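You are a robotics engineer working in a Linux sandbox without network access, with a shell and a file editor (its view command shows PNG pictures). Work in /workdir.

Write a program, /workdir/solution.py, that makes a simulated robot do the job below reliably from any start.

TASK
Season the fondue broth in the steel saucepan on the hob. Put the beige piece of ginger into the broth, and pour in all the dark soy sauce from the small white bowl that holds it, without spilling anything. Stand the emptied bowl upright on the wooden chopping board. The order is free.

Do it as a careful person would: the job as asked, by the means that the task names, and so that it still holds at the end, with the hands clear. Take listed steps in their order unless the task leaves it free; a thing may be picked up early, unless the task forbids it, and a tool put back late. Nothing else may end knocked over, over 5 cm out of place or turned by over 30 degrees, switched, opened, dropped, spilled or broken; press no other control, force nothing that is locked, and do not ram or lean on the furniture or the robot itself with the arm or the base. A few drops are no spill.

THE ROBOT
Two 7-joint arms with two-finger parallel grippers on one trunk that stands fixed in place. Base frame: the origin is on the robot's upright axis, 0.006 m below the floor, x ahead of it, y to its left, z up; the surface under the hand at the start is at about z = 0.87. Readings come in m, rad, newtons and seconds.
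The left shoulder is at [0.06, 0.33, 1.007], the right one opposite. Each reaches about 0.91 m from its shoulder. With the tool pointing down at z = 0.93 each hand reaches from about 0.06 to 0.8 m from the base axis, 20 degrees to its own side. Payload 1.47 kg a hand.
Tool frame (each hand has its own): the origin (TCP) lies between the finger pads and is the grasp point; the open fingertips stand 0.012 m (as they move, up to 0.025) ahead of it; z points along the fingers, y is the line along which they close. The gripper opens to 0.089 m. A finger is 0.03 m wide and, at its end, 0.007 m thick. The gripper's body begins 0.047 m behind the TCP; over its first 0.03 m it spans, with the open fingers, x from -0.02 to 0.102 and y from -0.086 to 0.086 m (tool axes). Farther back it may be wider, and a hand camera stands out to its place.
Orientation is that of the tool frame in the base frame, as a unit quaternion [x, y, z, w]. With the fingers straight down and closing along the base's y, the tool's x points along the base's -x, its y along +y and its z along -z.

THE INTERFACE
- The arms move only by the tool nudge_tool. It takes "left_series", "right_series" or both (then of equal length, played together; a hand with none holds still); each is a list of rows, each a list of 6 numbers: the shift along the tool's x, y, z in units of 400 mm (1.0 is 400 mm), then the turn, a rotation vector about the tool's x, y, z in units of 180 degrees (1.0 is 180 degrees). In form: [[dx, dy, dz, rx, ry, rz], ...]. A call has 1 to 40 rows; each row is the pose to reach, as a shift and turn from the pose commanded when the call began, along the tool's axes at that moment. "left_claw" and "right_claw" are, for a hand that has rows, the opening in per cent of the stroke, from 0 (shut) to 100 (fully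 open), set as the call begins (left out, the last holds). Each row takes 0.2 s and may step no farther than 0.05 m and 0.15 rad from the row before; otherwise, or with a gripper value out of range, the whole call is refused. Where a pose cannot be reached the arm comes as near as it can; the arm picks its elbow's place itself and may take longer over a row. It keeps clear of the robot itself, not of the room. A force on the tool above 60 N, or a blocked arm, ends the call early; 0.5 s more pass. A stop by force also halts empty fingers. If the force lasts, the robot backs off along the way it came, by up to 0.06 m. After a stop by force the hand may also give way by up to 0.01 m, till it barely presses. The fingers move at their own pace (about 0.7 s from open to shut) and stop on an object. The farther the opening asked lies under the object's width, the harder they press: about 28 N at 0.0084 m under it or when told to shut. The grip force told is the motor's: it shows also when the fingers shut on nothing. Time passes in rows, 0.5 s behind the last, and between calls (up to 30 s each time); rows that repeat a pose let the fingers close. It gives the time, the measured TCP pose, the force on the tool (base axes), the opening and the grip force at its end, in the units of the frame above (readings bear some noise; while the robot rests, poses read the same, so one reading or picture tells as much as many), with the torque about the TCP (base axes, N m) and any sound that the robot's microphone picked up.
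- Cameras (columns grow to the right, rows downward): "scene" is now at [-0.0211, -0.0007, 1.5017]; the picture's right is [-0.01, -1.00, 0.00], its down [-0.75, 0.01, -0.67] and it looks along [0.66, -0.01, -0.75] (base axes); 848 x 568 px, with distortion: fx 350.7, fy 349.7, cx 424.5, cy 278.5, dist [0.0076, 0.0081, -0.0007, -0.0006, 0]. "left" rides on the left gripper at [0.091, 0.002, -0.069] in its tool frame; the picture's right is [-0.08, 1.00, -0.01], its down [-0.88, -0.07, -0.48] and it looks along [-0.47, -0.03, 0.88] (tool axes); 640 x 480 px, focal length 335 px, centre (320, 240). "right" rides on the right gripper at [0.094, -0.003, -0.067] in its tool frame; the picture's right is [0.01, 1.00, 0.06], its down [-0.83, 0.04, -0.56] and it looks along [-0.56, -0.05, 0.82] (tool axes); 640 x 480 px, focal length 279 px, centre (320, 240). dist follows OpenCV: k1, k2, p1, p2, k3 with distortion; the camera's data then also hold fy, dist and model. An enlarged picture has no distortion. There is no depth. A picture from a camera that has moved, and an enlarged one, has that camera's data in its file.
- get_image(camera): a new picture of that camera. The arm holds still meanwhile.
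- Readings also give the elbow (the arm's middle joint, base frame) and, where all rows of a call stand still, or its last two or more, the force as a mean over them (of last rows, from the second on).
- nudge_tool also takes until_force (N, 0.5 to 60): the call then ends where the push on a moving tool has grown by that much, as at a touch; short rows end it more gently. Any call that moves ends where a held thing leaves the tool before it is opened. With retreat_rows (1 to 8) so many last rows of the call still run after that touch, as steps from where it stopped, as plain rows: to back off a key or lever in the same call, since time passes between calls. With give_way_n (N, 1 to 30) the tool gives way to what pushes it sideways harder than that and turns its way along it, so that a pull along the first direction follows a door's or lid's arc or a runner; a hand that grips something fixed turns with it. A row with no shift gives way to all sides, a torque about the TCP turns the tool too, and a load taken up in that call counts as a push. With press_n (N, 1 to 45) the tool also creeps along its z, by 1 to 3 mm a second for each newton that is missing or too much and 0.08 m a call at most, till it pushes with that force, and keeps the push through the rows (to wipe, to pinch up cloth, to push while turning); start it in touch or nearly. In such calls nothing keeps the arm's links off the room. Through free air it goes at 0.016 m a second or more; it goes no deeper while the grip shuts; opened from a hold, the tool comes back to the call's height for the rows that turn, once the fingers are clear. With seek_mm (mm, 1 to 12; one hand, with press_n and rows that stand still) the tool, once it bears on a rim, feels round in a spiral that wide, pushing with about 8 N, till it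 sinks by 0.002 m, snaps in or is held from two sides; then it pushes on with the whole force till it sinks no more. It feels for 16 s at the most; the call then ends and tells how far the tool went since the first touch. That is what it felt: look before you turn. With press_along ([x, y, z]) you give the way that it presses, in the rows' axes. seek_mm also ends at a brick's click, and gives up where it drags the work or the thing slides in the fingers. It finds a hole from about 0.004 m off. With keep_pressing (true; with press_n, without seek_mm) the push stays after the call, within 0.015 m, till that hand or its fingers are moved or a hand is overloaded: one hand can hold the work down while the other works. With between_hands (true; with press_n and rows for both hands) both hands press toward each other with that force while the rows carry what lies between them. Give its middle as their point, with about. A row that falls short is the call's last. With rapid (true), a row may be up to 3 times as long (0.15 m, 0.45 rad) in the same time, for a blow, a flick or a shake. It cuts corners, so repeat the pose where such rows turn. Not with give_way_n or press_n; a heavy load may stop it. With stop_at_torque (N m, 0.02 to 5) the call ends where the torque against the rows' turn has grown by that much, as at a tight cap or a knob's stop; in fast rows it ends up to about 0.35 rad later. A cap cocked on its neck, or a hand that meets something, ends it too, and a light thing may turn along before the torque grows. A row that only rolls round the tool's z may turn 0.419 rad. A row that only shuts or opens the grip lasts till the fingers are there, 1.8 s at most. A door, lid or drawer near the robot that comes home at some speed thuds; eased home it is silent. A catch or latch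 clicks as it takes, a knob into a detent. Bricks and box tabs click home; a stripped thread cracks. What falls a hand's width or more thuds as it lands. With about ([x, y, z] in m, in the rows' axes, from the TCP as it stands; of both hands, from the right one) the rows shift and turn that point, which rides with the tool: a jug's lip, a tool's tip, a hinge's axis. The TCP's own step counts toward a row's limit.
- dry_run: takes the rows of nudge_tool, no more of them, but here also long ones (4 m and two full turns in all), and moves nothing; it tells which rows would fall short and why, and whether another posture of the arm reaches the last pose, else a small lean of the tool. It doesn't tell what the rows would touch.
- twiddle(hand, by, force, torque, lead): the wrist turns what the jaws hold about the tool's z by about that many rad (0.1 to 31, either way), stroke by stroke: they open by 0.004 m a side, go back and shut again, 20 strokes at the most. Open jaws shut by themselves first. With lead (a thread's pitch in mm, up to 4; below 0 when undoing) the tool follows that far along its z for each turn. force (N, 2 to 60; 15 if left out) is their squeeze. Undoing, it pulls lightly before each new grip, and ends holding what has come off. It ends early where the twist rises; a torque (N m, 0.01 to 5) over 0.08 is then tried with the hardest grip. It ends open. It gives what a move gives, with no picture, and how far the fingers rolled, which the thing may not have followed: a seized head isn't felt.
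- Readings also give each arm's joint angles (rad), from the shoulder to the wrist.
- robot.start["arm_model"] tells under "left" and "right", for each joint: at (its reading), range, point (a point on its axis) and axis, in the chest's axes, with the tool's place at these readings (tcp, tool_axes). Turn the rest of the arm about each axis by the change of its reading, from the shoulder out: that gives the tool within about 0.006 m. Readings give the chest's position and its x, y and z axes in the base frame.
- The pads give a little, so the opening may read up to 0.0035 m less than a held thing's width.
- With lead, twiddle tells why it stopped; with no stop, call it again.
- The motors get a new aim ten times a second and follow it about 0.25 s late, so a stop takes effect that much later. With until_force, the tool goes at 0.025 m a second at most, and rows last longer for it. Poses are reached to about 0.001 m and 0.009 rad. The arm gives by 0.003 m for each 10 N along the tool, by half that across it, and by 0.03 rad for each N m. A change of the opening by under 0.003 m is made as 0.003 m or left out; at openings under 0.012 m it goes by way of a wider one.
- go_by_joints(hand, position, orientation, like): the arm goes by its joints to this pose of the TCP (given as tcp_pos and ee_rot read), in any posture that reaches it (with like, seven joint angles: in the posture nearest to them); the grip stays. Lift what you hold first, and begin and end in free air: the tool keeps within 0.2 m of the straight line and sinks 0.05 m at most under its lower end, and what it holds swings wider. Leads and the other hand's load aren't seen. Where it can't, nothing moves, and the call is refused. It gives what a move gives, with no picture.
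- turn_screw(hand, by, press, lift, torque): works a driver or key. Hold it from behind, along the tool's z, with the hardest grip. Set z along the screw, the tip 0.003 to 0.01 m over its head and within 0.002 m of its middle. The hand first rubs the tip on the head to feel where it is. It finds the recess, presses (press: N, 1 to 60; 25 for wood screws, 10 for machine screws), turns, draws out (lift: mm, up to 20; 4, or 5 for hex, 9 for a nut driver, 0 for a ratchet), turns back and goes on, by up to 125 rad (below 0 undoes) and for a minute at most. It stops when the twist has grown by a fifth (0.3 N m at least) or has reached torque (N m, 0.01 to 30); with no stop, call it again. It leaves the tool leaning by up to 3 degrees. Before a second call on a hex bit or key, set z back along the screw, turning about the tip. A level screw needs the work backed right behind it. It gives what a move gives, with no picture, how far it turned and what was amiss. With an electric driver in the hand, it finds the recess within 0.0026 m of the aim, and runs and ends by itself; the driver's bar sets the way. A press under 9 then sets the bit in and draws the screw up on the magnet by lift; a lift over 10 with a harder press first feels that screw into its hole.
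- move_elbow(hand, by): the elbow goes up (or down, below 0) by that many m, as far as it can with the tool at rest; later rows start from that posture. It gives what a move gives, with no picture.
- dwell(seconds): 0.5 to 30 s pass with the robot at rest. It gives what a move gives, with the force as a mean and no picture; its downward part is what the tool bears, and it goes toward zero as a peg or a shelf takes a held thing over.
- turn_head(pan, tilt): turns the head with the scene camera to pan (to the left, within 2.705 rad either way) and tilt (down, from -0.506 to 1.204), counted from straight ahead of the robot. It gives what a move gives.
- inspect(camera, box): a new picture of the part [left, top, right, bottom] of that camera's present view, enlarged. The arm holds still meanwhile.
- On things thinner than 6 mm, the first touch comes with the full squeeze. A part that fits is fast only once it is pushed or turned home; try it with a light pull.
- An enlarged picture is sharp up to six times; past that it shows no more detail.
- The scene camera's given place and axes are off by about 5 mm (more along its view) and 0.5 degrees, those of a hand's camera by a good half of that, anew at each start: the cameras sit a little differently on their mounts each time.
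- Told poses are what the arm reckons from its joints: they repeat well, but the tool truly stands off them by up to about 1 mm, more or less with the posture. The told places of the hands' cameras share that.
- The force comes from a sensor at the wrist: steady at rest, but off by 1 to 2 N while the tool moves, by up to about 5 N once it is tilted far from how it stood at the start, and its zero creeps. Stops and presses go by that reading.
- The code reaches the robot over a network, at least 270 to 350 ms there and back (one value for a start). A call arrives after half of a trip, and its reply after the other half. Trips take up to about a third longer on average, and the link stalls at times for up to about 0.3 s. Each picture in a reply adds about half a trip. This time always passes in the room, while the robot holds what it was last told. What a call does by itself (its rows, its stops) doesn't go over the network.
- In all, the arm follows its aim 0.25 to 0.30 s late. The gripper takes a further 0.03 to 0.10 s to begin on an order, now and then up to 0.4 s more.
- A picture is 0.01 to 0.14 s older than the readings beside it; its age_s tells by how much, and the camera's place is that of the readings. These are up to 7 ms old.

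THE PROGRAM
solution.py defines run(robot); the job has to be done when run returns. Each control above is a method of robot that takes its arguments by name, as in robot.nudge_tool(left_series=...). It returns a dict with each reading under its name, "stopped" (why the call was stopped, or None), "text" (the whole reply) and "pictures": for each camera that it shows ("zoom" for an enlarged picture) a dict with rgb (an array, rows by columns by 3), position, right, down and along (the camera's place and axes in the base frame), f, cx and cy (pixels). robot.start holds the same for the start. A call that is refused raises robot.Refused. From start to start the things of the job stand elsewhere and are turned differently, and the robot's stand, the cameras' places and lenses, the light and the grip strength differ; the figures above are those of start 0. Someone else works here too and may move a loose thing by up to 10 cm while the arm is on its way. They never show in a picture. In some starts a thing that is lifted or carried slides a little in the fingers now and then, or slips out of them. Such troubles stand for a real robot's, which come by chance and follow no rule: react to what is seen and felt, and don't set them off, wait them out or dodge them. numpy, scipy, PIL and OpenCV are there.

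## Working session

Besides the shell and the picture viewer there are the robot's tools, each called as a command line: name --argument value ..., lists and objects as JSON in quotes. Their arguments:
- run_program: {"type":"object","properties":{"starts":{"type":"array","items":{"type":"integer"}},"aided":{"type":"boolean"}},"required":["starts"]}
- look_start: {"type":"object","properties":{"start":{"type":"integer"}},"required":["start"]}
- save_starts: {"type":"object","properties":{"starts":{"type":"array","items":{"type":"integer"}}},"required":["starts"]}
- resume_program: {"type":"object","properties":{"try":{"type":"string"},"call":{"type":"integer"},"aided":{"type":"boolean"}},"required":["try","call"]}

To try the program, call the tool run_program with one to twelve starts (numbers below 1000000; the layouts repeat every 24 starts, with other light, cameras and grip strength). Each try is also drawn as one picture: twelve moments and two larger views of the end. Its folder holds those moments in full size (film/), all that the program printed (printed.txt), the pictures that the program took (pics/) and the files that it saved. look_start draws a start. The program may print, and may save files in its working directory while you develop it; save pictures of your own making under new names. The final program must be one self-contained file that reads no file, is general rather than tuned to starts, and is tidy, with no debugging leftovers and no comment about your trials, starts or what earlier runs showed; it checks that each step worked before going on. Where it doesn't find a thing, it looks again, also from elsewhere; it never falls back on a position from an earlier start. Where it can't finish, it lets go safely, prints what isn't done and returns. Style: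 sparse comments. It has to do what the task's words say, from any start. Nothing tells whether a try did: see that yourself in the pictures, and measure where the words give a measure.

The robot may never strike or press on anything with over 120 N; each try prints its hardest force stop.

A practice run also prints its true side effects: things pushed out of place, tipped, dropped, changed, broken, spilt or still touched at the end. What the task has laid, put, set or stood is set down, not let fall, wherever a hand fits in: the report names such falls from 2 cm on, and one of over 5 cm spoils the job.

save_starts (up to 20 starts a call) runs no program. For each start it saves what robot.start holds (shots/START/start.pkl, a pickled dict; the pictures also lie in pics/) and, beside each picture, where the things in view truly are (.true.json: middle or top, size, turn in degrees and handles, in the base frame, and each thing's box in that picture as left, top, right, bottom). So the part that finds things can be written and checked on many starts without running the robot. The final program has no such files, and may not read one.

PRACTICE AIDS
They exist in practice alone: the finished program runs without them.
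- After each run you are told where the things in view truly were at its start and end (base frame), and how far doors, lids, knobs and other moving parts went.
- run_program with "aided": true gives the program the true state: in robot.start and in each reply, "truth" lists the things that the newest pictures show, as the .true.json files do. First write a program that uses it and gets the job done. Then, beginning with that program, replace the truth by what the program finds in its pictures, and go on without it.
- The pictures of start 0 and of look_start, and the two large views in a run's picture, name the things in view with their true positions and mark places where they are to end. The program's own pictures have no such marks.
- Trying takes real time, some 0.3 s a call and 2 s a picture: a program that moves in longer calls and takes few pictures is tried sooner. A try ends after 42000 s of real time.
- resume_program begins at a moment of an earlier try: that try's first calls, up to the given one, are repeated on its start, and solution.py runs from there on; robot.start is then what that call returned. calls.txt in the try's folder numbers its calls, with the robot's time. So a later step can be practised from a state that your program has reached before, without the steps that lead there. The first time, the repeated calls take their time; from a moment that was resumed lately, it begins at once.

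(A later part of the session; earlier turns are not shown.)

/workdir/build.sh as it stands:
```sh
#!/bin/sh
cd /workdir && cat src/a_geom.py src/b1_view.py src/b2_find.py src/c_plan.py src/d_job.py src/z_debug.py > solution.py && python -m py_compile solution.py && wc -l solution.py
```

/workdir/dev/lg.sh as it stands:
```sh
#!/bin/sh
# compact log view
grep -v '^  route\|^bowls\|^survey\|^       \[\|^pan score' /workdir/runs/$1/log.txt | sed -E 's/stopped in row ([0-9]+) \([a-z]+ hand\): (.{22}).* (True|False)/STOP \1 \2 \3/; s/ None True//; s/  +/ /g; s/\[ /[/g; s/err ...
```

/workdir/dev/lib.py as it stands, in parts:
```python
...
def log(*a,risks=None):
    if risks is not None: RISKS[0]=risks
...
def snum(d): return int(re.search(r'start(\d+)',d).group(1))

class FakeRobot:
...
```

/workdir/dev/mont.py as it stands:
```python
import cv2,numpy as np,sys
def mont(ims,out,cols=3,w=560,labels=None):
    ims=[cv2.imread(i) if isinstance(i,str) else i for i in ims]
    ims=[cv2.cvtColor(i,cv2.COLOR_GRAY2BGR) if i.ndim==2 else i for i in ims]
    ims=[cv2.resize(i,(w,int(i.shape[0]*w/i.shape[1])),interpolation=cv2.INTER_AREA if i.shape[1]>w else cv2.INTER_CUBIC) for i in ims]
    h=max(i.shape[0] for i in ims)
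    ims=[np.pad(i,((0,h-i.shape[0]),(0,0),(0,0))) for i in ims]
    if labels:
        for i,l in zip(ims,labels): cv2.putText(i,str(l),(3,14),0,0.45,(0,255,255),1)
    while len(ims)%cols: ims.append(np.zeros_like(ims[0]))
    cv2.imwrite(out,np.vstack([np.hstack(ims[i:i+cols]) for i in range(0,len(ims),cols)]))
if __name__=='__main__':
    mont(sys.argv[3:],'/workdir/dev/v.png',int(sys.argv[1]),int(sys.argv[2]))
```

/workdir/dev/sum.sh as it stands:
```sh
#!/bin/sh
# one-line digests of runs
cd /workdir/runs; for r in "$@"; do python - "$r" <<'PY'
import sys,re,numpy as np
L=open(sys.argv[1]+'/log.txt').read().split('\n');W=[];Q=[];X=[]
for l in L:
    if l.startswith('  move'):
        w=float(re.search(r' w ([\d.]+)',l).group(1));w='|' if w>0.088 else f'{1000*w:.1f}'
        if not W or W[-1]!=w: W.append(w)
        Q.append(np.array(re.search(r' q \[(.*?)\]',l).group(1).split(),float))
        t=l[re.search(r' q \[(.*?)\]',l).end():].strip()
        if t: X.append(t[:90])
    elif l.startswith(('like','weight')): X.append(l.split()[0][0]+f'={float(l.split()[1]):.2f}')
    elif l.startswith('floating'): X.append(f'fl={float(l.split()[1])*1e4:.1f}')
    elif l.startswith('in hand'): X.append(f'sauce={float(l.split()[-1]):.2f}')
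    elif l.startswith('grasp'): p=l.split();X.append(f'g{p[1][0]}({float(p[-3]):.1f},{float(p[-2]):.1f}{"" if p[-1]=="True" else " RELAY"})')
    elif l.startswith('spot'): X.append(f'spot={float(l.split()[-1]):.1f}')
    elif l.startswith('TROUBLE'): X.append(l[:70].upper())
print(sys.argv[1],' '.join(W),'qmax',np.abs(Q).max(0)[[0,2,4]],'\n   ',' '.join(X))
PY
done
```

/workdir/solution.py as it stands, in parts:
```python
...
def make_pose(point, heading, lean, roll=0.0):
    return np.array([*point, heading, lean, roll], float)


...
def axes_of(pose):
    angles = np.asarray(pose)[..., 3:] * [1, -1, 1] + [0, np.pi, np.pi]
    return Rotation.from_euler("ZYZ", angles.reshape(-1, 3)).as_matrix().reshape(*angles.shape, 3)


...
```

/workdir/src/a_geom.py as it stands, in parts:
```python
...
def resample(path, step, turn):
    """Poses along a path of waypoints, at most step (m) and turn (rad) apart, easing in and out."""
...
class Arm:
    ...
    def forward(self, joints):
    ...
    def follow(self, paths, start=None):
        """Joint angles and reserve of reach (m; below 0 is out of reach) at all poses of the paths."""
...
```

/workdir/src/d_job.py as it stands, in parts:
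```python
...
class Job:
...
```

run_program --starts '[10,13,22,6]'

```text
start 10: the program ran to its end; ended at 441 s after 191 calls; force stops 0; side effects: none; picture: runs/013_start10/film.png
truly, at the start (base frame, m): ginger piece middle [0.754, 0.242, 0.888], turned -89.0 degrees; saucepan middle [0.764, -0.27, 0.911], turned -109.0 degrees; small sauce bowl middle [0.585, 0.025, 0.894], turned -93.0 degrees; chopping board top [0.675, 0.199, 0.877], turned 91.0 degrees; lime half middle [0.569, 0.194, 0.918], turned 91.0 degrees; glass citrus juicer middle [0.575, 0.2, 0.901], turned -48.0 degrees; lid middle [0.448, 0.443, 0.946], turned 167.0 degrees; lid middle [0.528, -0.29, 0.946], turned -1.0 degrees; stock box lid middle [0.481, -0.116, 0.869], turned to -0.0 degrees (shut 0.0, open 150.0); stock cube box middle [0.48, -0.116, 0.862], turned 86.0 degrees; curry jar middle [0.448, 0.443, 0.903], turned 167.0 degrees
truly, at the end (base frame, m): ginger piece middle [0.783, -0.175, 0.917], turned 151.0 degrees; saucepan middle [0.764, -0.27, 0.911], turned -109.0 degrees; small sauce bowl middle [0.607, 0.076, 0.894], turned -69.0 degrees; chopping board top [0.675, 0.199, 0.877], turned 91.0 degrees; lid middle [0.448, 0.443, 0.946], turned 167.0 degrees; curry jar middle [0.448, 0.443, 0.903], turned 167.0 degrees; lid middle [0.528, -0.29, 0.946], turned -1.0 degrees; cumin jar middle [0.528, -0.29, 0.903], turned -1.0 degrees
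truly, parts that move: stock box lid turns from 0 (shut) to 150 (open) degrees: -0 at the start, -0 to -0 on the way, -0 at the end; spring onion leaf turns from -70 (shut) to 70 (open) degrees: 0 at the start, 0 to 0 on the way, 0 at the end; spring onion leaf turns from -70 (shut) to 70 (open) degrees: 0 at the start, 0 to 0 on the way, 0 at the end; spring onion leaf turns from -70 (shut) to 70 (open) degrees: 0 at the start, 0 to 0 on the way, 0 at the end; spring onion leaf turns from -70 (shut) to 70 (open) degrees: 0 at the start, 0 to 0 on the way, 0 at the end; spring onion leaf turns from -70 (shut) to 70 (open) degrees: 0 at the start, 0 to 0 on the way, 0 at the end; spring onion leaf turns from -70 (shut) to 70 (open) degrees: 0 at the start, 0 to 0 on the way, 0 at the end; four zone key slides from 0 (shut) to 1 (open) mm: -0 at the start, -0 to -0 on the way, -0 at the end
A step failed: the bowl isn't where it was expected
A step failed: the bowl may have moved
A step failed: the bowl isn't where it was expected
A step failed: the ginger isn't where it was expected
A step failed: the ginger may have moved
A step failed: the ginger isn't where it was expected
Done: pour in the soy sauce
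Done: stand the bowl on the board
Done: put the ginger into the broth

start 13: the program ran to its end; ended at 530 s after 213 calls; force stops 0; side effects: none; picture: runs/013_start13/film.png
truly, at the start (base frame, m): ginger piece middle [0.63, 0.136, 0.868], turned 82.0 degrees; saucepan middle [0.797, -0.224, 0.892], turned -36.0 degrees; small sauce bowl middle [0.514, 0.08, 0.875], turned -153.0 degrees; chopping board top [0.633, 0.223, 0.858], turned 82.0 degrees; lime half middle [0.529, 0.234, 0.899], turned 82.0 degrees; glass citrus juicer middle [0.536, 0.238, 0.882], turned -57.0 degrees; stock box lid middle [0.507, -0.061, 0.851], turned to -0.0 degrees (shut 0.0, open 150.0); stock cube box middle [0.505, -0.061, 0.844], turned 113.0 degrees; oak chopping board middle [0.633, 0.223, 0.848], turned 82.0 degrees; spring onion leaf middle [0.65, 0.248, 0.862], turned to 0.0 degrees (shut -70.0, open 70.0); teaspoon middle [0.663, 0.059, 0.865], turned 163.0 degrees; spring onion leaf middle [0.654, 0.273, 0.867], turned to -0.0 degrees (shut -70.0, open 70.0)
truly, at the end (base frame, m): ginger piece middle [0.728, -0.175, 0.898], turned 177.0 degrees; saucepan middle [0.797, -0.224, 0.892], turned -36.0 degrees; small sauce bowl middle [0.688, 0.37, 0.875], turned -123.0 degrees; chopping board top [0.633, 0.223, 0.858], turned 82.0 degrees; fragrant rice box middle [0.513, -0.301, 0.917], turned -3.0 degrees
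truly, parts that move: stock box lid turns from 0 (shut) to 150 (open) degrees: -0 at the start, -0 to -0 on the way, -0 at the end; spring onion leaf turns from -70 (shut) to 70 (open) degrees: 0 at the start, 0 to 0 on the way, 0 at the end; spring onion leaf turns from -70 (shut) to 70 (open) degrees: -0 at the start, -0 to -0 on the way, -0 at the end; spring onion leaf turns from -70 (shut) to 70 (open) degrees: -0 at the start, -0 to -0 on the way, -0 at the end; spring onion leaf turns from -70 (shut) to 70 (open) degrees: -0 at the start, -0 to -0 on the way, -0 at the end; spring onion leaf turns from -70 (shut) to 70 (open) degrees: 0 at the start, 0 to 0 on the way, 0 at the end; spring onion leaf turns from -70 (shut) to 70 (open) degrees: 0 at the start, 0 to 0 on the way, 0 at the end; four zone key slides from 0 (shut) to 1 (open) mm: -0 at the start, -0 to -0 on the way, -0 at the end
A step failed: the bowl isn't where it was expected
A step failed: the bowl may have moved
A step failed: the bowl isn't where it was expected
A step failed: the bowl slipped out
A step failed: the ginger isn't where it was expected
A step failed: the ginger may have moved
A step failed: the ginger isn't where it was expected
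Done: pour in the soy sauce
Done: stand the bowl on the board
Done: put the ginger into the broth

start 22: the program ran to its end; ended at 472 s after 190 calls; force stops 0; side effects: none; picture: runs/013_start22/film.png
truly, at the start (base frame, m): ginger piece middle [0.655, -0.263, 0.893], turned -97.0 degrees; saucepan middle [0.534, 0.006, 0.916], turned 178.0 degrees; small sauce bowl middle [0.729, -0.252, 0.899], turned -97.0 degrees; chopping board top [0.653, -0.35, 0.882], turned -97.0 degrees; lid middle [0.334, -0.556, 1.067], turned 134.0 degrees; tea towel middle [0.33, -0.329, 0.863], its own corners [[0.204, -0.462, 0.862], [0.209, -0.462, 0.864], [0.209, -0.455, 0.865], [0.209, -0.451, 0.867]], 26% lying open; three zone key middle [0.323, 0.061, 0.866], slid to -0.0 (shut 0.0, open 0.001); two zone key middle [0.328, 0.104, 0.866], slid to -0.0 (shut 0.0, open 0.001); four zone key middle [0.317, 0.019, 0.866], slid to -0.0 (shut 0.0, open 0.001); one zone key middle [0.333, 0.147, 0.866], slid to -0.0 (shut 0.0, open 0.001); washing-up liquid bottle middle [0.334, -0.556, 0.966], turned 134.0 degrees; plus key middle [0.341, 0.213, 0.866], slid to -0.0 (shut 0.0, open 0.001)
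truly, at the end (base frame, m): ginger piece middle [0.629, 0.003, 0.922], turned 5.0 degrees; saucepan middle [0.534, 0.006, 0.916], turned 178.0 degrees; small sauce bowl middle [0.734, -0.236, 0.899], turned -81.0 degrees; chopping board top [0.653, -0.35, 0.882], turned -97.0 degrees; lid middle [0.334, -0.556, 1.067], turned 134.0 degrees; washing-up liquid bottle middle [0.334, -0.556, 0.966], turned 134.0 degrees; tea towel middle [0.33, -0.329, 0.863], its own corners [[0.204, -0.462, 0.862], [0.209, -0.462, 0.864], [0.209, -0.455, 0.865], [0.209, -0.451, 0.867]], 26% lying open; power key middle [0.352, 0.299, 0.866], slid to -0.0 (shut 0.0, open 0.001); minus key middle [0.346, 0.256, 0.866], slid to -0.0 (shut 0.0, open 0.001); pepper mill middle [0.551, 0.228, 0.946], turned 42.0 degrees
truly, parts that move: three zone key slides from 0 (shut) to 1 (open) mm: -0 at the start, -0 to -0 on the way, -0 at the end; two zone key slides from 0 (shut) to 1 (open) mm: -0 at the start, -0 to -0 on the way, -0 at the end; four zone key slides from 0 (shut) to 1 (open) mm: -0 at the start, -0 to -0 on the way, -0 at the end; one zone key slides from 0 (shut) to 1 (open) mm: -0 at the start, -0 to -0 on the way, -0 at the end; plus key slides from 0 (shut) to 1 (open) mm: -0 at the start, -0 to -0 on the way, -0 at the end; minus key slides from 0 (shut) to 1 (open) mm: -0 at the start, -0 to -0 on the way, -0 at the end; power key slides from 0 (shut) to 1 (open) mm: -0 at the start, -0 to -0 on the way, -0 at the end; spring onion leaf turns from -70 (shut) to 70 (open) degrees: 0 at the start, 0 to 0 on the way, 0 at the end
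A step failed: the bowl isn't where it was expected
A step failed: the bowl may have moved
A step failed: the bowl isn't where it was expected
A step failed: the ginger isn't where it was expected
A step failed: the ginger may have moved
A step failed: the ginger isn't where it was expected
Done: pour in the soy sauce
Done: stand the bowl on the board
Done: put the ginger into the broth

start 6: the program ran to its end; ended at 457 s after 191 calls; force stops 0; side effects: spilled 4 ml or g; something was spilt; picture: runs/013_start6/film.png
truly, at the start (base frame, m): ginger piece middle [0.596, -0.191, 0.867], turned 74.0 degrees; saucepan middle [0.602, 0.35, 0.89], turned 97.0 degrees; small sauce bowl middle [0.747, 0.025, 0.874], turned -94.0 degrees; chopping board top [0.686, -0.131, 0.857], turned -78.0 degrees; lid middle [0.426, 0.352, 0.929], turned -14.0 degrees
truly, at the end (base frame, m): ginger piece middle [0.615, 0.266, 0.896], turned 50.0 degrees; saucepan middle [0.602, 0.35, 0.89], turned 97.0 degrees; small sauce bowl middle [0.679, -0.088, 0.874], turned -44.0 degrees; chopping board top [0.686, -0.131, 0.857], turned -78.0 degrees; lid middle [0.426, 0.352, 0.929], turned -14.0 degrees; curry jar middle [0.426, 0.352, 0.888], turned -14.0 degrees; minus key middle [0.295, 0.411, 0.841], slid to -0.0 (shut 0.0, open 0.001); power key middle [0.291, 0.452, 0.841], slid to -0.0 (shut 0.0, open 0.001); plus key middle [0.298, 0.369, 0.841], slid to -0.0 (shut 0.0, open 0.001)
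truly, parts that move: minus key slides from 0 (shut) to 1 (open) mm: -0 at the start, -0 to -0 on the way, -0 at the end; power key slides from 0 (shut) to 1 (open) mm: -0 at the start, -0 to -0 on the way, -0 at the end; plus key slides from 0 (shut) to 1 (open) mm: -0 at the start, -0 to -0 on the way, -0 at the end; spring onion leaf turns from -70 (shut) to 70 (open) degrees: -0 at the start, -0 to -0 on the way, -0 at the end; spring onion leaf turns from -70 (shut) to 70 (open) degrees: 0 at the start, -0.5 to 0 on the way, 0 at the end; spring onion leaf turns from -70 (shut) to 70 (open) degrees: -0 at the start, -0 to -0 on the way, -0 at the end; spring onion leaf turns from -70 (shut) to 70 (open) degrees: 0 at the start, 0 to 0 on the way, 0 at the end; spring onion leaf turns from -70 (shut) to 70 (open) degrees: -0 at the start, -0 to -0 on the way, -0 at the end
A step failed: the bowl isn't where it was expected
A step failed: the bowl may have moved
A step failed: the bowl isn't where it was expected
A step failed: the ginger isn't where it was expected
A step failed: the ginger may have moved
A step failed: the ginger isn't where it was expected
Done: pour in the soy sauce
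Done: stand the bowl on the board
Done: put the ginger into the broth
```

```bash
cd /workdir && ./build.sh; dev/sum.sh $(cd runs; ls -d 013*); dev/lg.sh 013_start6 | sed -n '42,88p' | sed -E 's/ e\[[^]]*\]//' | cut -c1-165; cd dev; python - <<'EOF'
from mont import mont
import cv2,glob
n=len(glob.glob('../runs/013_start6/relief*.png'))
mont([cv2.imread(f'../runs/013_start6/relief{i}.png')[:,:201] for i in range(1,n+1)],'v.png',5,300,[str(i) for i in range(1,n+1)])
EOF
```

```text
1229 solution.py
013_start10 | 65.5 | 65.5 | 60.0 | 78.1 49.2 78.1 | 58.7 33.6 48.1 48.5 | qmax [0.7 0.7 0.9] 
    TROUBLE FORCED SURVEY gr(0.0,0.3) TROUBLE THE BOWL ISN'T WHERE IT WAS EXPECTED gr(0.0,0.3) TROUBLE FORCED BOWL gr(0.0,0.3) TROUBLE THE BOWL MAY HAVE MOVED gr(0.0,0.3) TROUBLE THE BOWL ISN'T WHERE IT WAS EXPECTED gr(0.0,0.3) gr(0.0,0.3) w=0.90 TROUBLE FORCED RELAY BOWL spot=0.6 gr(0.0,0.3) gr(0.0,0.3) w=1.00 sauce=0.00 spot=0.2 gl(1.0,0.3) TROUBLE THE GINGER ISN'T WHERE IT WAS EXPECTED gl(0.7,0.3) TROUBLE FORCED GINGER gl(0.6,0.3) l=0.00 TROUBLE THE GINGER MAY HAVE MOVED gl(0.6,0.3) TROUBLE THE GINGER ISN'T WHERE IT WAS EXPECTED gl(0.9,0.3) gl(1.0,0.3) l=0.79 w=0.20 TROUBLE FORCED RELAY GINGER spot=0.9 gl(0.0,0.3) gl(0.1,0.3) l=0.87 w=0.30 fl=8.8
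013_start13 | 65.3 64.8 64.3 | 64.3 53.5 | 64.8 64.3 63.6 | 61.7 | 56.9 30.0 29.5 56.4 | 58.1 30.5 30.0 44.4 | qmax [1.1 0.8 0.9] 
    TROUBLE FORCED SURVEY gl(0.0,0.5) TROUBLE THE BOWL ISN'T WHERE IT WAS EXPECTED gl(0.0,0.3) TROUBLE FORCED BOWL gr(0.0,0.3) TROUBLE THE BOWL MAY HAVE MOVED gr(0.0,0.3) TROUBLE THE BOWL ISN'T WHERE IT WAS EXPECTED gl(0.0,0.3) gl(0.0,0.3) w=0.80 TROUBLE FORCED RELAY BOWL spot=1.3 spot=1.3 gl(0.0,0.3) gl(0.0,0.3) TROUBLE THE BOWL SLIPPED OUT gl(0.0,0.3) gl(0.0,0.3) w=0.90 sauce=0.00 spot=0.0 gl(0.2,0.1) TROUBLE THE GINGER ISN'T WHERE IT WAS EXPECTED gl(0.0,0.1) TROUBLE FORCED GINGER gl(0.4,0.1) l=0.10 TROUBLE THE GINGER MAY HAVE MOVED gl(0.4,0.1) TROUBLE THE GINGER ISN'T WHERE IT WAS EXPECTED gl(0.0,0.1) gl(0.0,0.1) l=0.94 w=0.50 TROUBLE FORCED RELAY GINGER spot=0.6 gr(0.0,0.0) gr(0.1,0.0) l=0.90 w=0.20 fl=7.5
013_start22 | 65.9 | 65.9 | 68.0 | 56.8 31.2 56.4 | 55.6 30.8 46.1 | qmax [1.3 0.9 0.8] 
    TROUBLE FORCED SURVEY gr(0.0,0.3) TROUBLE THE BOWL ISN'T WHERE IT WAS EXPECTED gr(0.3,0.3) TROUBLE FORCED BOWL gr(0.0,0.3) TROUBLE THE BOWL MAY HAVE MOVED gr(0.0,0.3) TROUBLE THE BOWL ISN'T WHERE IT WAS EXPECTED gr(0.2,0.4) gr(0.2,0.4) w=0.80 TROUBLE FORCED RELAY BOWL spot=1.3 gr(0.1,0.4) gr(0.1,0.4) w=1.10 sauce=0.00 spot=0.2 gr(0.0,0.0) TROUBLE THE GINGER ISN'T WHERE IT WAS EXPECTED gr(0.3,0.0) TROUBLE FORCED GINGER gr(1.5,0.0) l=0.05 TROUBLE THE GINGER MAY HAVE MOVED gr(1.5,0.0) TROUBLE THE GINGER ISN'T WHERE IT WAS EXPECTED gr(0.4,0.0) gr(0.3,0.0) l=0.78 w=0.10 TROUBLE FORCED RELAY GINGER spot=1.1 gr(0.1,0.0) gr(0.0,0.0) l=0.76 w=0.40 fl=7.8
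013_start6 | 64.3 | 64.0 | 65.9 | 57.0 32.3 57.3 | 54.1 32.3 47.4 | qmax [1.3 1.  0.4] 
    TROUBLE FORCED SURVEY gl(0.0,0.3) TROUBLE THE BOWL ISN'T WHERE IT WAS EXPECTED gl(0.0,0.3) TROUBLE FORCED BOWL gl(0.0,0.3) TROUBLE THE BOWL MAY HAVE MOVED gl(0.0,0.3) TROUBLE THE BOWL ISN'T WHERE IT WAS EXPECTED gl(0.0,0.3) gl(0.0,0.3) w=1.20 TROUBLE FORCED RELAY BOWL spot=2.0 gl(0.3,0.3) gl(0.3,0.3) w=0.90 sauce=0.00 spot=0.7 gr(0.1,0.1) TROUBLE THE GINGER ISN'T WHERE IT WAS EXPECTED gr(0.1,0.1) TROUBLE FORCED GINGER gr(0.5,0.1) l=0.11 TROUBLE THE GINGER MAY HAVE MOVED gr(0.5,0.1) TROUBLE THE GINGER ISN'T WHERE IT WAS EXPECTED gr(0.1,0.1) gr(0.1,0.1) l=0.85 w=0.30 TROUBLE FORCED RELAY GINGER spot=1.0 gr(0.1,0.1) gr(0.0,0.1) l=0.84 w=0.40 fl=8.4
grasp left [0.747 0.024 0.888 -0.418 0.8 0. ] 0.003977738061871371 0.26431787524580186 True
 L [0.713 0.073 0.983 -0.418 0.465 0. ] 5 w 0.089 [-1.1, 0.2, 0.4] 125.1 q [0.4 0.5 0. 1.5 0. 0.7 -0.1] 
 L [0.693 0.027 0.983 -0.418 0.465 0. ] 5 w 0.089 [-0.8, 0.2, 0.4] 127.8 q [0.5 0.5 -0. 1.5 -0. 0.7 0. ] 
 L [0.662 0.068 0.983 -0.418 0.465 0. ] 5 w 0.089 [-1.0, -0.1, 0.3] 130.5 q [0.4 0.3 -0. 1.8 0. 0.6 -0. ] 
grasp left [0.747 0.024 0.887 -0.419 0.8 0. ] 0.03000261329996783 0.264863902344907 True
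 L [0.747 0.024 0.947 -0.419 0.8 0. ] 7 w 0.089 [-1.4, -0.2, 1.2] 137.0 q [0.4 0.6 -0. 1.7 -0. 0.1 0. ] 
check bowl [0.001 0. 0.003] 0.8968144257863363
 L [0.747 0.024 0.887 -0.419 0.8 0. ] 14 w 0.089 [-1.5, -0.3, 0.9] 141.5 q [0.4 0.7 -0. 1.7 -0. -0. 0. ] 
check bowl [0.001 0. -0. ] 0.8344229016985212
 L [0.747 0.024 0.887 -0.419 0.8 0. ] 4 w 0.0643 [-1.6, -0.1, 1.0] 143.7 q [0.4 0.7 0. 1.7 -0. -0. 0. ] 
 L [0.747 0.024 0.947 -0.419 0.8 0. ] 9 w 0.0643 [-1.6, -0.2, 0.0] 146.3 q [0.4 0.6 -0. 1.7 -0. 0.1 0. ] 
weight 1.2
TROUBLE forced relay bowl
 L [0.576 0.033 0.972 -0.573 0.8 0. ] 13 w 0.0643 [-1.4, 0.2, -0.3] 151.7 q [0.1 0.1 0.4 2.3 0.2 -0.1 -0.2] 
 L [0.548 -0.009 0.972 -0.573 0.8 0. ] 6 w 0.0643 [-1.6, -0.1, 0.2] 155.9 q [0.7 0.1 -0.2 2.3 -0.3 -0.1 0.3] 
 L [0.524 0.037 0.972 -0.573 0.8 0. ] 6 w 0.0643 [-2.9, -1.4, 0.9] 160.9 q [0.9 -0. -0.3 2.5 0.1 -0.1 -0.1] 
spot [0.659 -0.057 0.887] [0.679 -0.087 0.887 0.458 0.8 0. ] 2.0179470868090608
 L [0.679 -0.087 0.947 0.458 0.8 0. ] 22 w 0.0643 [-1.0, -0.6, -0.4] 170.6 q [1.3 1.1 -1. 1.1 0.1 0.9 1.2] 
 L [0.679 -0.087 0.875 0.458 0.8 0. ] 22 w 0.0643 [-0.9, -0.7, 0.7] STOP 20 the force on the tool False 175.3 q [1.3 1.1 -0.9 1.1 0.1 0.8 1.3] 
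 L [0.68 -0.087 0.887 0.458 0.8 0. ] 4 w 0.089 [-1.1, -0.4, 0.5] 177.0 q [1.3 1.1 -0.9 1.2 0.1 0.8 1.3] 
 L [0.68 -0.087 0.947 0.458 0.8 0. ] 7 w 0.089 [-0.9, -0.4, 0.1] 179.2 q [1.3 1.1 -1. 1.1 0.1 0.9 1.2] 
 L [0.654 -0.033 0.983 -0.592 0.465 0. ] 15 w 0.089 [-1.0, 0.2, 0.6] 183.5 q [0.8 0.5 -0.3 1.6 0.2 0.7 -0.2] 
 L [0.626 -0.075 0.983 -0.592 0.465 0. ] 5 w 0.089 [-1.0, 0.3, 0.7] 186.2 q [0.9 0.5 -0.3 1.6 0.2 0.7 -0.1] 
 L [0.603 -0.029 0.983 -0.592 0.465 0. ] 5 w 0.089 [-1.1, 0.2, 0.5] 188.8 q [0.9 0.3 -0.3 1.8 0.2 0.6 -0.1] 
grasp left [0.679 -0.089 0.888 0.193 0.65 0. ] 0.33340851349178685 0.3198095059724239 True
 L [0.654 -0.035 0.983 -0.595 0.465 0. ] 5 w 0.089 [-1.4, 0.3, 0.5] 195.2 q [0.8 0.5 -0.3 1.6 0.3 0.7 -0.2] 
 L [0.626 -0.076 0.983 -0.595 0.465 0. ] 5 w 0.089 [-1.1, 0.2, 0.3] 197.8 q [0.9 0.5 -0.3 1.6 0.2 0.7 -0.1] 
 L [0.602 -0.031 0.983 -0.595 0.465 0. ] 5 w 0.089 [-1.4, 0.0, 0.5] 200.4 q [0.9 0.3 -0.4 1.8 0.2 0.6 -0.1] 
grasp left [0.679 -0.089 0.885 0.193 0.65 0. ] 0.32081133449980104 0.3196162877467939 True
 L [0.679 -0.089 0.945 0.193 0.65 0. ] 12 w 0.089 [-1.3, -0.4, 0.4] 209.0 q [1.2 0.9 -0.7 1.3 0. 0.7 0.9] 
check bowl [0. 0.001 0.002] 0.9128775596618652
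 L [0.679 -0.089 0.885 0.193 0.65 0. ] 14 w 0.089 [-1.2, -0.4, 0.4] 213.5 q [1.2 0.9 -0.7 1.3 0. 0.6 1. ] 
check bowl [0. 0.002 0.001] 0.8027558922767639
 L [0.679 -0.089 0.885 0.193 0.65 0. ] 4 w 0.064 [-1.4, -0.5, 0.4] 215.7 q [1.2 0.9 -0.7 1.3 0. 0.6 1. ] 
 L [0.679 -0.089 0.945 0.193 0.65 0. ] 9 w 0.064 [-1.4, -0.4, -0.5] 218.4 q [1.2 0.9 -0.7 1.3 0. 0.7 0.9] 
weight 0.9
 L [0.524 0.313 0.989 -0.006 0.65 -0. ] 30 w 0.064 [-1.3, -0.3, -0.4] 227.2 q [0.3 -0.4 -0.3 2.6 -0.4 0.3 0.4] 
pan [0.614 0.26 0.931 0.087] 0.6406216254601111 [0.614 0.26 0.9 0.081]
way 0.22521627342522987 [0.582 0.25 0.987 -0.125 0.65 -0. ] [0.607 0.263 1.026 -0.125 1.213 -2.672]
 L [0.582 0.25 0.987 -0.125 0.65 -0. ] 8 w 0.064 [-1.3, -0.1, -0.4] 231.9 q [0.5 -0.2 -0.4 2.4 -0.3 0.2 0.2] 
pan [0.617 0.259 0.927 0.087] 0.6105264936174665 [0.617 0.259 0.899 0.081]
way 0.22554765618474437 [0.589 0.277 0.983 -0.127 0.65 -0. ] [0.609 0.258 1.022 -0.127 1.213 2.672]
 L [0.589 0.277 0.983 -0.127 0.65 -0. ] 5 w 0.064 [-1.3, -0.4, -0.4] 235.7 q [0.5 -0.1 -0.5 2.4 -0.1 0.2 0.1] 
 L [0.611 0.287 0.961 -0.127 0.28 0.887] 16 w 0.064 [-0.7, 0.1, -0.8] 240.2 q [0.6 0.1 -0.5 2. 0.1 0.7 -1. ] 
 L [0.632 0.275 0.962 -0.127 0.352 1.91 ] 24 w 0.064 [-0.8, 0.0, -0.7] 245.8 q [0.5 0.1 -0.4 2. 0.1 0.6 -2. ] 
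 L [0.622 0.26 0.976 -0.127 0.847 2.531] 24 w 0.064 [-1.8, -0.5, 0.1] 251.5 q [0.4 0. -0.3 2.5 0. -0.2 -2.6] 
 L [0.609 0.258 1.022 -0.127 1.213 2.672] 10 w 0.064 [-2.2, -1.0, 0.6] 254.4 q [0.4 0. -0.3 2.6 -0. -0.7 -2.7] 
```

View /workdir/dev/v.png

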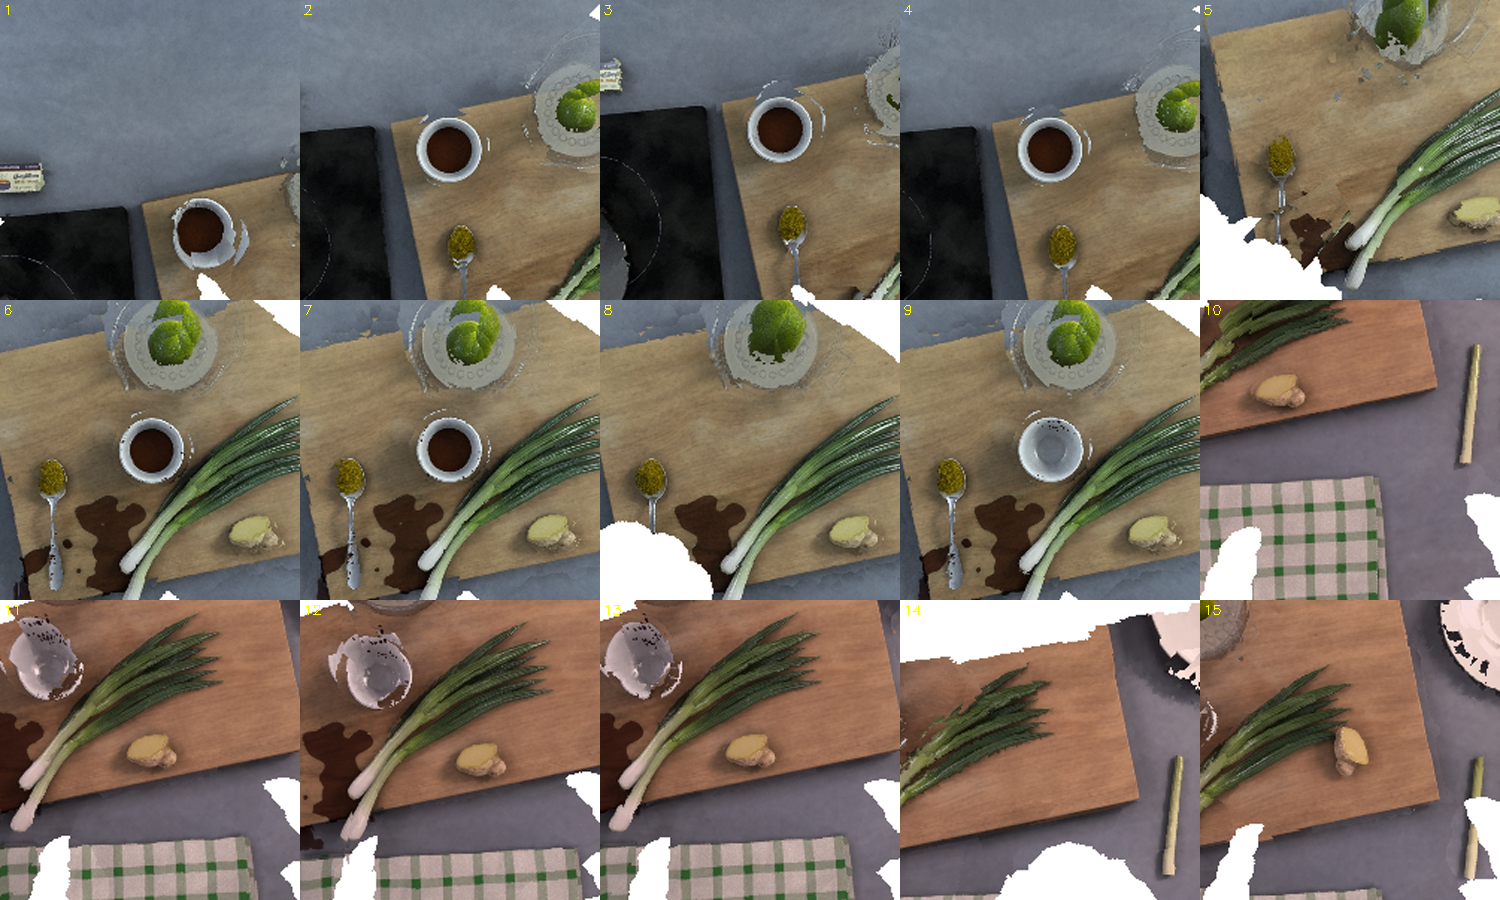

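```bash
cd /workdir/dev && cat > t26.py <<'EOF'
from lib import *
np.set_printoptions(precision=3)
arr=lambda s:np.array(s.split(),float)
def sigma(arm,q):
    points,axes,tcp,tool=arm.forward(q)
    return np.linalg.svd(np.concatenate([np.cross(axes,tcp[:,None]-points),0.3*axes],2),compute_uv=False)[:,-1]
for d in sys.argv[1:]:
    J=Job(FakeRobot(snum(d)));last={};way=[];out=[];full=False
    for l in open(f'../runs/{d}/log.txt'):
        if l.startswith('weight'): full=True;out.append('|')
        if l.startswith('in hand'): break
        if l.startswith('  route'): way=[arr(x) for x in re.findall(r'\[(.*?)\]',l)[:3]]
        if l.startswith('  move'):
            h=l.split()[1];p=arr(re.search(r'\[(.*?)\]',l).group(1));q=arr(re.search(r' q \[(.*?)\]',l).group(1))
            if ' w 0.08' in l: full=False
            if full and abs(last[h][0][5])<2:
                arm=J.hands[h=='right'].arm;P=resample([last[h][0],*way,p],0.02,0.13 if way else 0.06)
                Q,r=arm.follow(np.vstack([[last[h][0]]*3,P])[None],last[h][1])
                out.append(f'{1000*sigma(arm,Q).min():.0f}/{np.abs(np.diff(Q[2:],axis=0)).max():.2f}')
            last[h]=(p,q);way=[]
    print(d,' '.join(out))
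EOF
python t26.py $(cd ../runs; ls -d 011* 012* 013*); sed -n '60,72p' ../runs/013_start6/calls.txt
```

```text
011_start50 | 22/0.13 25/0.18 52/0.06 83/0.04 96/0.04
011_start58 | 49/0.09 50/0.00 50/0.09 60/0.03 60/0.05
011_start70 | 18/0.37 47/0.01 47/0.05 90/0.05 89/0.04
011_start71 | 32/0.06 32/0.00 32/0.05 84/0.05 84/0.04
012_start73 | 70/0.04 70/0.00 72/0.04 66/0.05 66/0.04
012_start78 | 14/0.08 22/0.01 24/0.04 96/0.06 23/0.04
012_start80 | 40/0.07 40/0.00 40/0.04 88/0.05 66/0.03
012_start83 | 30/0.12 32/0.00 31/0.04 101/0.05 31/0.04
012_start84 | 40/0.04 50/0.00 50/0.04 77/0.05 74/0.04
012_start87 | 29/0.11 30/0.00 30/0.04 111/0.05 38/0.04
012_start88 | 45/0.07 42/0.33 62/0.05 81/0.05 81/0.04
012_start89 | 19/0.04 27/0.01 27/0.04 108/0.05 42/0.04
012_start90 | 60/0.10 59/0.00 59/0.04 108/0.05 21/0.04
012_start93 | 29/0.06 28/0.00 28/0.04 101/0.05 51/0.03
013_start10 | 15/0.05 13/0.24 15/0.07 13/0.16 44/0.05 | 44/0.04 51/0.04 68/0.00 68/0.04 73/0.05 73/0.04
013_start13 | 28/0.07 30/0.13 31/0.04 34/0.07 33/0.10 34/0.04 29/0.08 42/0.05 | 28/0.06 53/0.38 78/0.00 73/0.05 35/0.06 35/0.04
013_start22 | 53/0.22 53/0.07 52/0.05 55/0.23 98/0.03 | 66/0.09 66/0.01 67/0.00 67/0.04 94/0.05 35/0.05
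013_start6 | 17/0.09 15/0.17 7/0.11 8/0.23 65/0.03 | 47/0.21 51/0.05 47/0.04 47/0.05 99/0.05 1/0.06
60 125.6 s get_image
61 127.8 s nudge_tool
62 128.2 s get_image
63 130.5 s nudge_tool
64 130.9 s get_image
65 137.0 s nudge_tool
66 137.3 s get_image
67 141.5 s nudge_tool
68 141.9 s get_image
69 143.7 s nudge_tool
70 146.3 s nudge_tool
71 151.7 s nudge_tool
72 152.0 s get_image
```

```bash
cd /workdir && sed -n '71,80p' runs/013_start6/calls.txt; grep -n -A9 "forced relay bowl" runs/013_start6/log.txt | cut -c1-330; cat > dev/exp2.py <<'EOF'

def run(robot):
    R = Rotation.from_quat(robot.start['left_ee_rot']).as_matrix(); s = robot.start
    pose = make_pose([0.548, -0.009, 0.972], -0.573, 0.8)
    print(s['time'], s['left_tcp_pos'], s['left_joint angles'])
    for goal in np.linspace(pose, make_pose([0.524, 0.037, 0.972], -0.573, 0.8), 9)[1:]:
        R = Rotation.from_quat(s['left_ee_rot']).as_matrix(); P = goal[None]
        rows = np.c_[(P[:, :3] - s['left_tcp_pos']) @ R / 0.4, Rotation.from_matrix(R.T @ axes_of(P)).as_rotvec() / np.pi].tolist()
        s = robot.nudge_tool(left_series=rows)
        print(s['time'], s['left_tcp_pos'], s['left_joint angles'], s['left_force'], [l[:200] for l in s['text'].split('\n') if not l.startswith(('left_', 'right_', 'chest', 'head', 'time'))])
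    robot.get_image(camera='left')
EOF
cat dev/exp2.py >> solution.py; cd dev; python - <<'EOF'
from mont import mont
import cv2,glob
d='../runs/013_start6'
calls=[l.split()[-1] for l in open(d+'/calls.txt')];fs=[f for f in sorted(glob.glob(d+'/pics/*.png')) if '/000_' not in f]
k=calls[:71].count('get_image')
mont([cv2.imread(f) for f in fs[k:k+3]],'v.png',3,500,fs[k:k+3])
EOF
```

```text
71 151.7 s nudge_tool
72 152.0 s get_image
73 155.9 s nudge_tool
74 156.2 s get_image
75 160.9 s nudge_tool
76 161.3 s get_image
77 170.6 s nudge_tool
78 175.3 s nudge_tool
79 177.0 s nudge_tool
80 179.2 s nudge_tool
77:TROUBLE forced relay bowl
78-  route 0.38755463304315424 [ 0.747  0.024  0.972 -0.419  0.8    0.   ] [ 0.655  0.029  0.972 -0.502  0.8    0.   ] [ 0.576  0.033  0.972 -0.573  0.8    0.   ] [0.016 0.    0.    0.   ]
79-  move left [ 0.576  0.033  0.972 -0.573  0.8    0.   ] 13 err [ 0.41   0.854 -0.029] w 0.0643 [-1.4, 0.2, -0.3] None True 151.7 q [ 0.1  0.1  0.4  2.3  0.2 -0.1 -0.2] 
80-  route 0.16000465377640313 [ 0.576  0.033  0.972 -0.573  0.8    0.   ] [ 0.561  0.011  0.972 -0.573  0.8    0.   ] [ 0.548 -0.009  0.972 -0.573  0.8    0.   ] [0.016 0.    0.    0.   ]
81-  move left [ 0.548 -0.009  0.972 -0.573  0.8    0.   ] 6 err [-0.072 -0.138  0.071] w 0.0643 [-1.6, -0.1, 0.2] None True 155.9 q [ 0.7  0.1 -0.2  2.3 -0.3 -0.1  0.3] 
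82-  route 0.09499842455637628 [ 0.548 -0.009  0.972 -0.573  0.8    0.   ] [ 0.535  0.016  0.972 -0.573  0.8    0.   ] [ 0.524  0.037  0.972 -0.573  0.8    0.   ] [0.005 0.    0.    0.   ]
83-  move left [ 0.524  0.037  0.972 -0.573  0.8    0.   ] 6 err [-1.024 -2.848  0.871] w 0.0643 [-2.9, -1.4, 0.9] None True 160.9 q [ 0.9 -0.  -0.3  2.5  0.1 -0.1 -0.1] 
84-spot [ 0.659 -0.057  0.887] [ 0.679 -0.087  0.887  0.458  0.8    0.   ] 2.0179470868090608
85-  route 0.7264440365640177 [ 0.524  0.037  0.992 -0.564  0.8    0.   ] [ 0.608 -0.03   0.992 -0.581  0.8    0.   ] [ 0.679 -0.087  0.992 -0.592  0.8    0.   ] [0.153 0.    0.    0.089]
86-  move left [ 0.679 -0.087  0.947  0.458  0.8    0.   ] 22 err [1.237 2.876 0.042] w 0.0643 [-1.0, -0.6, -0.4] None True 170.6 q [ 1.3  1.1 -1.   1.1  0.1  0.9  1.2] 
```

View /workdir/dev/v.png

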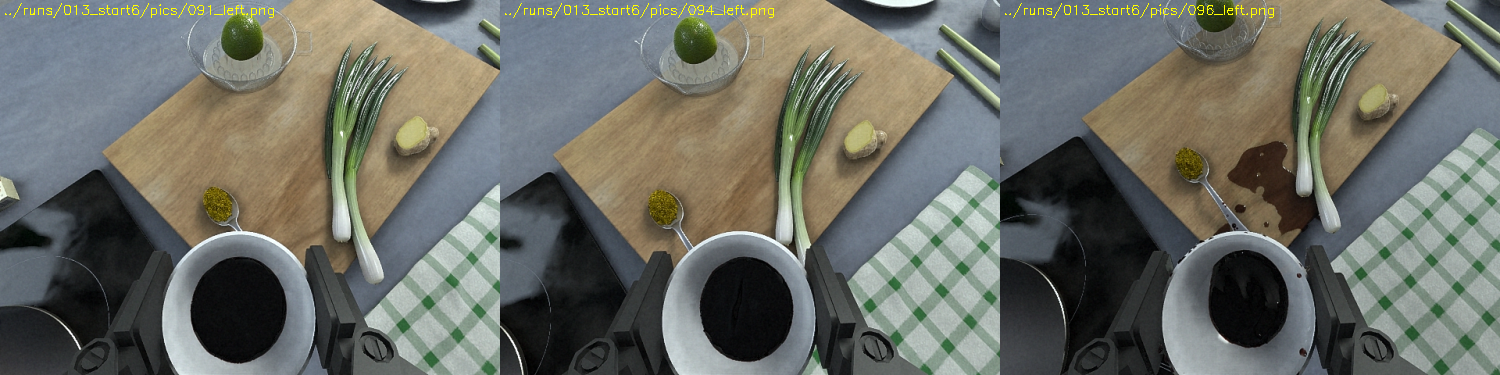

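resume_program --try "013_start6" --call 73

```text
start 6: the program crashed; ended at 166 s after 8 calls; force stops 0; side effects: spilled 12 ml or g; soy bowl is still touched; something was spilt; picture: runs/014_start6/film.png
truly, at the start (base frame, m): ginger piece middle [0.596, -0.191, 0.867], turned 74.0 degrees; saucepan middle [0.602, 0.35, 0.89], turned 97.0 degrees; small sauce bowl middle [0.747, 0.025, 0.874], turned -94.0 degrees; chopping board top [0.686, -0.131, 0.857], turned -78.0 degrees; lid middle [0.426, 0.352, 0.929], turned -14.0 degrees
truly, at the end (base frame, m): ginger piece middle [0.596, -0.191, 0.867], turned 74.0 degrees; saucepan middle [0.602, 0.35, 0.89], turned 97.0 degrees; small sauce bowl middle [0.398, -0.131, 0.952], turned -126.0 degrees; chopping board top [0.686, -0.131, 0.857], turned -78.0 degrees; tea towel middle [0.396, -0.15, 0.839], its own corners [[0.303, -0.303, 0.837], [0.308, -0.302, 0.839], [0.306, -0.296, 0.84], [0.306, -0.292, 0.842]], 26% lying open; spring onion middle [0.563, -0.086, 0.865], turned -78.0 degrees; spring onion middle [0.603, -0.096, 0.865], turned -78.0 degrees; top utensil unit drawer middle [0.491, -0.135, 0.725], slid to 0.0 (shut 0.0, open 0.439); spring onion leaf middle [0.641, -0.185, 0.861], turned to 0.0 degrees (shut -70.0, open 70.0); spring onion leaf middle [0.647, -0.178, 0.86], turned to 0.0 degrees (shut -70.0, open 70.0); teaspoon middle [0.605, 0.011, 0.864], turned 2.0 degrees; spring onion leaf middle [0.669, -0.193, 0.865], turned to -0.0 degrees (shut -70.0, open 70.0); spring onion leaf middle [0.674, -0.186, 0.86], turned to -0.0 degrees (shut -70.0, open 70.0); spring onion leaf middle [0.68, -0.16, 0.861], turned to -0.0 degrees (shut -70.0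, open 70.0); spring onion leaf middle [0.684, -0.186, 0.866], turned to -0.0 degrees (shut -70.0, open 70.0); oak chopping board middle [0.686, -0.131, 0.847], turned -78.0 degrees
truly, parts that move: minus key slides from 0 (shut) to 1 (open) mm: -0 at the start, -0 to -0 on the way, -0 at the end; power key slides from 0 (shut) to 1 (open) mm: -0 at the start, -0 to -0 on the way, -0 at the end; plus key slides from 0 (shut) to 1 (open) mm: -0 at the start, -0 to -0 on the way, -0 at the end; spring onion leaf turns from -70 (shut) to 70 (open) degrees: -0 at the start, -0 to -0 on the way, -0 at the end; spring onion leaf turns from -70 (shut) to 70 (open) degrees: 0 at the start, 0 to 0 on the way, 0 at the end; spring onion leaf turns from -70 (shut) to 70 (open) degrees: -0 at the start, -0 to -0 on the way, -0 at the end; spring onion leaf turns from -70 (shut) to 70 (open) degrees: 0 at the start, 0 to 0 on the way, 0 at the end; spring onion leaf turns from -70 (shut) to 70 (open) degrees: -0 at the start, -0 to -0 on the way, -0 at the end
155.9 [0.5484, -0.0092, 0.972] [0.737, 0.094, -0.176, 2.314, -0.297, -0.072, 0.302]
156.9 [0.5446, -0.0021, 0.9725] [0.712, 0.072, -0.155, 2.342, -0.279, -0.077, 0.278] [-1.4, 0.4, -0.4] ["left joints allow a turn about the tool's z of: [4.189, -4.014]"]
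158.0 [0.5441, 0.0033, 0.9729] [0.7, 0.061, -0.148, 2.356, -0.269, -0.082, 0.262] [-0.5, 0.9, 0.8] ["left joints allow a turn about the tool's z of: [4.189, -4.014]"]
159.1 [0.5386, 0.0074, 0.9718] [0.681, 0.042, -0.127, 2.377, -0.239, -0.073, 0.223] [-0.1, 1.2, 1.0] ["left joints allow a turn about the tool's z of: [3.665, -4.014]"]
160.2 [0.5365, 0.0143, 0.9727] [0.66, 0.024, -0.11, 2.405, -0.206, -0.091, 0.185] [-0.2, 0.4, 0.1] ["left joints allow a turn about the tool's z of: [4.189, -4.189]"]
161.2 [0.525, 0.0095, 0.9684] [0.667, 0.014, -0.11, 2.429, -0.244, -0.101, 0.22] [-9.0, -9.0, -1.7] ["left joints allow a turn about the tool's z of: [3.316, -2.967]"]
163.1 [0.5544, 0.0499, 0.9706] [0.73, 0.01, -0.211, 2.424, -0.03, -0.096, 0.038] [18.9, 28.2, 1.2] ["left joints allow a turn about the tool's z of: [3.142, -3.142]", 'stops so far: 1', 'stopped in row 1 (left hand): the arm was blocked; the commanded pose is now the measured one']
164.6 [0.5532, 0.091, 0.9643] [0.717, -0.021, -0.253, 2.501, 0.045, -0.155, -0.002] [12.6, 23.6, -1.5] ["left joints allow a turn about the tool's z of: [4.189, -4.189]", 'stops so far: 2', 'stopped in row 1 (left hand): the arm was blocked; the commanded pose is now the measured one']
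Traceback (most recent call last):
  File "solution.py", line 1238, in run
    s = robot.nudge_tool(left_series=rows)
Refused: row 1 steps farther than a row can; nothing moved
```

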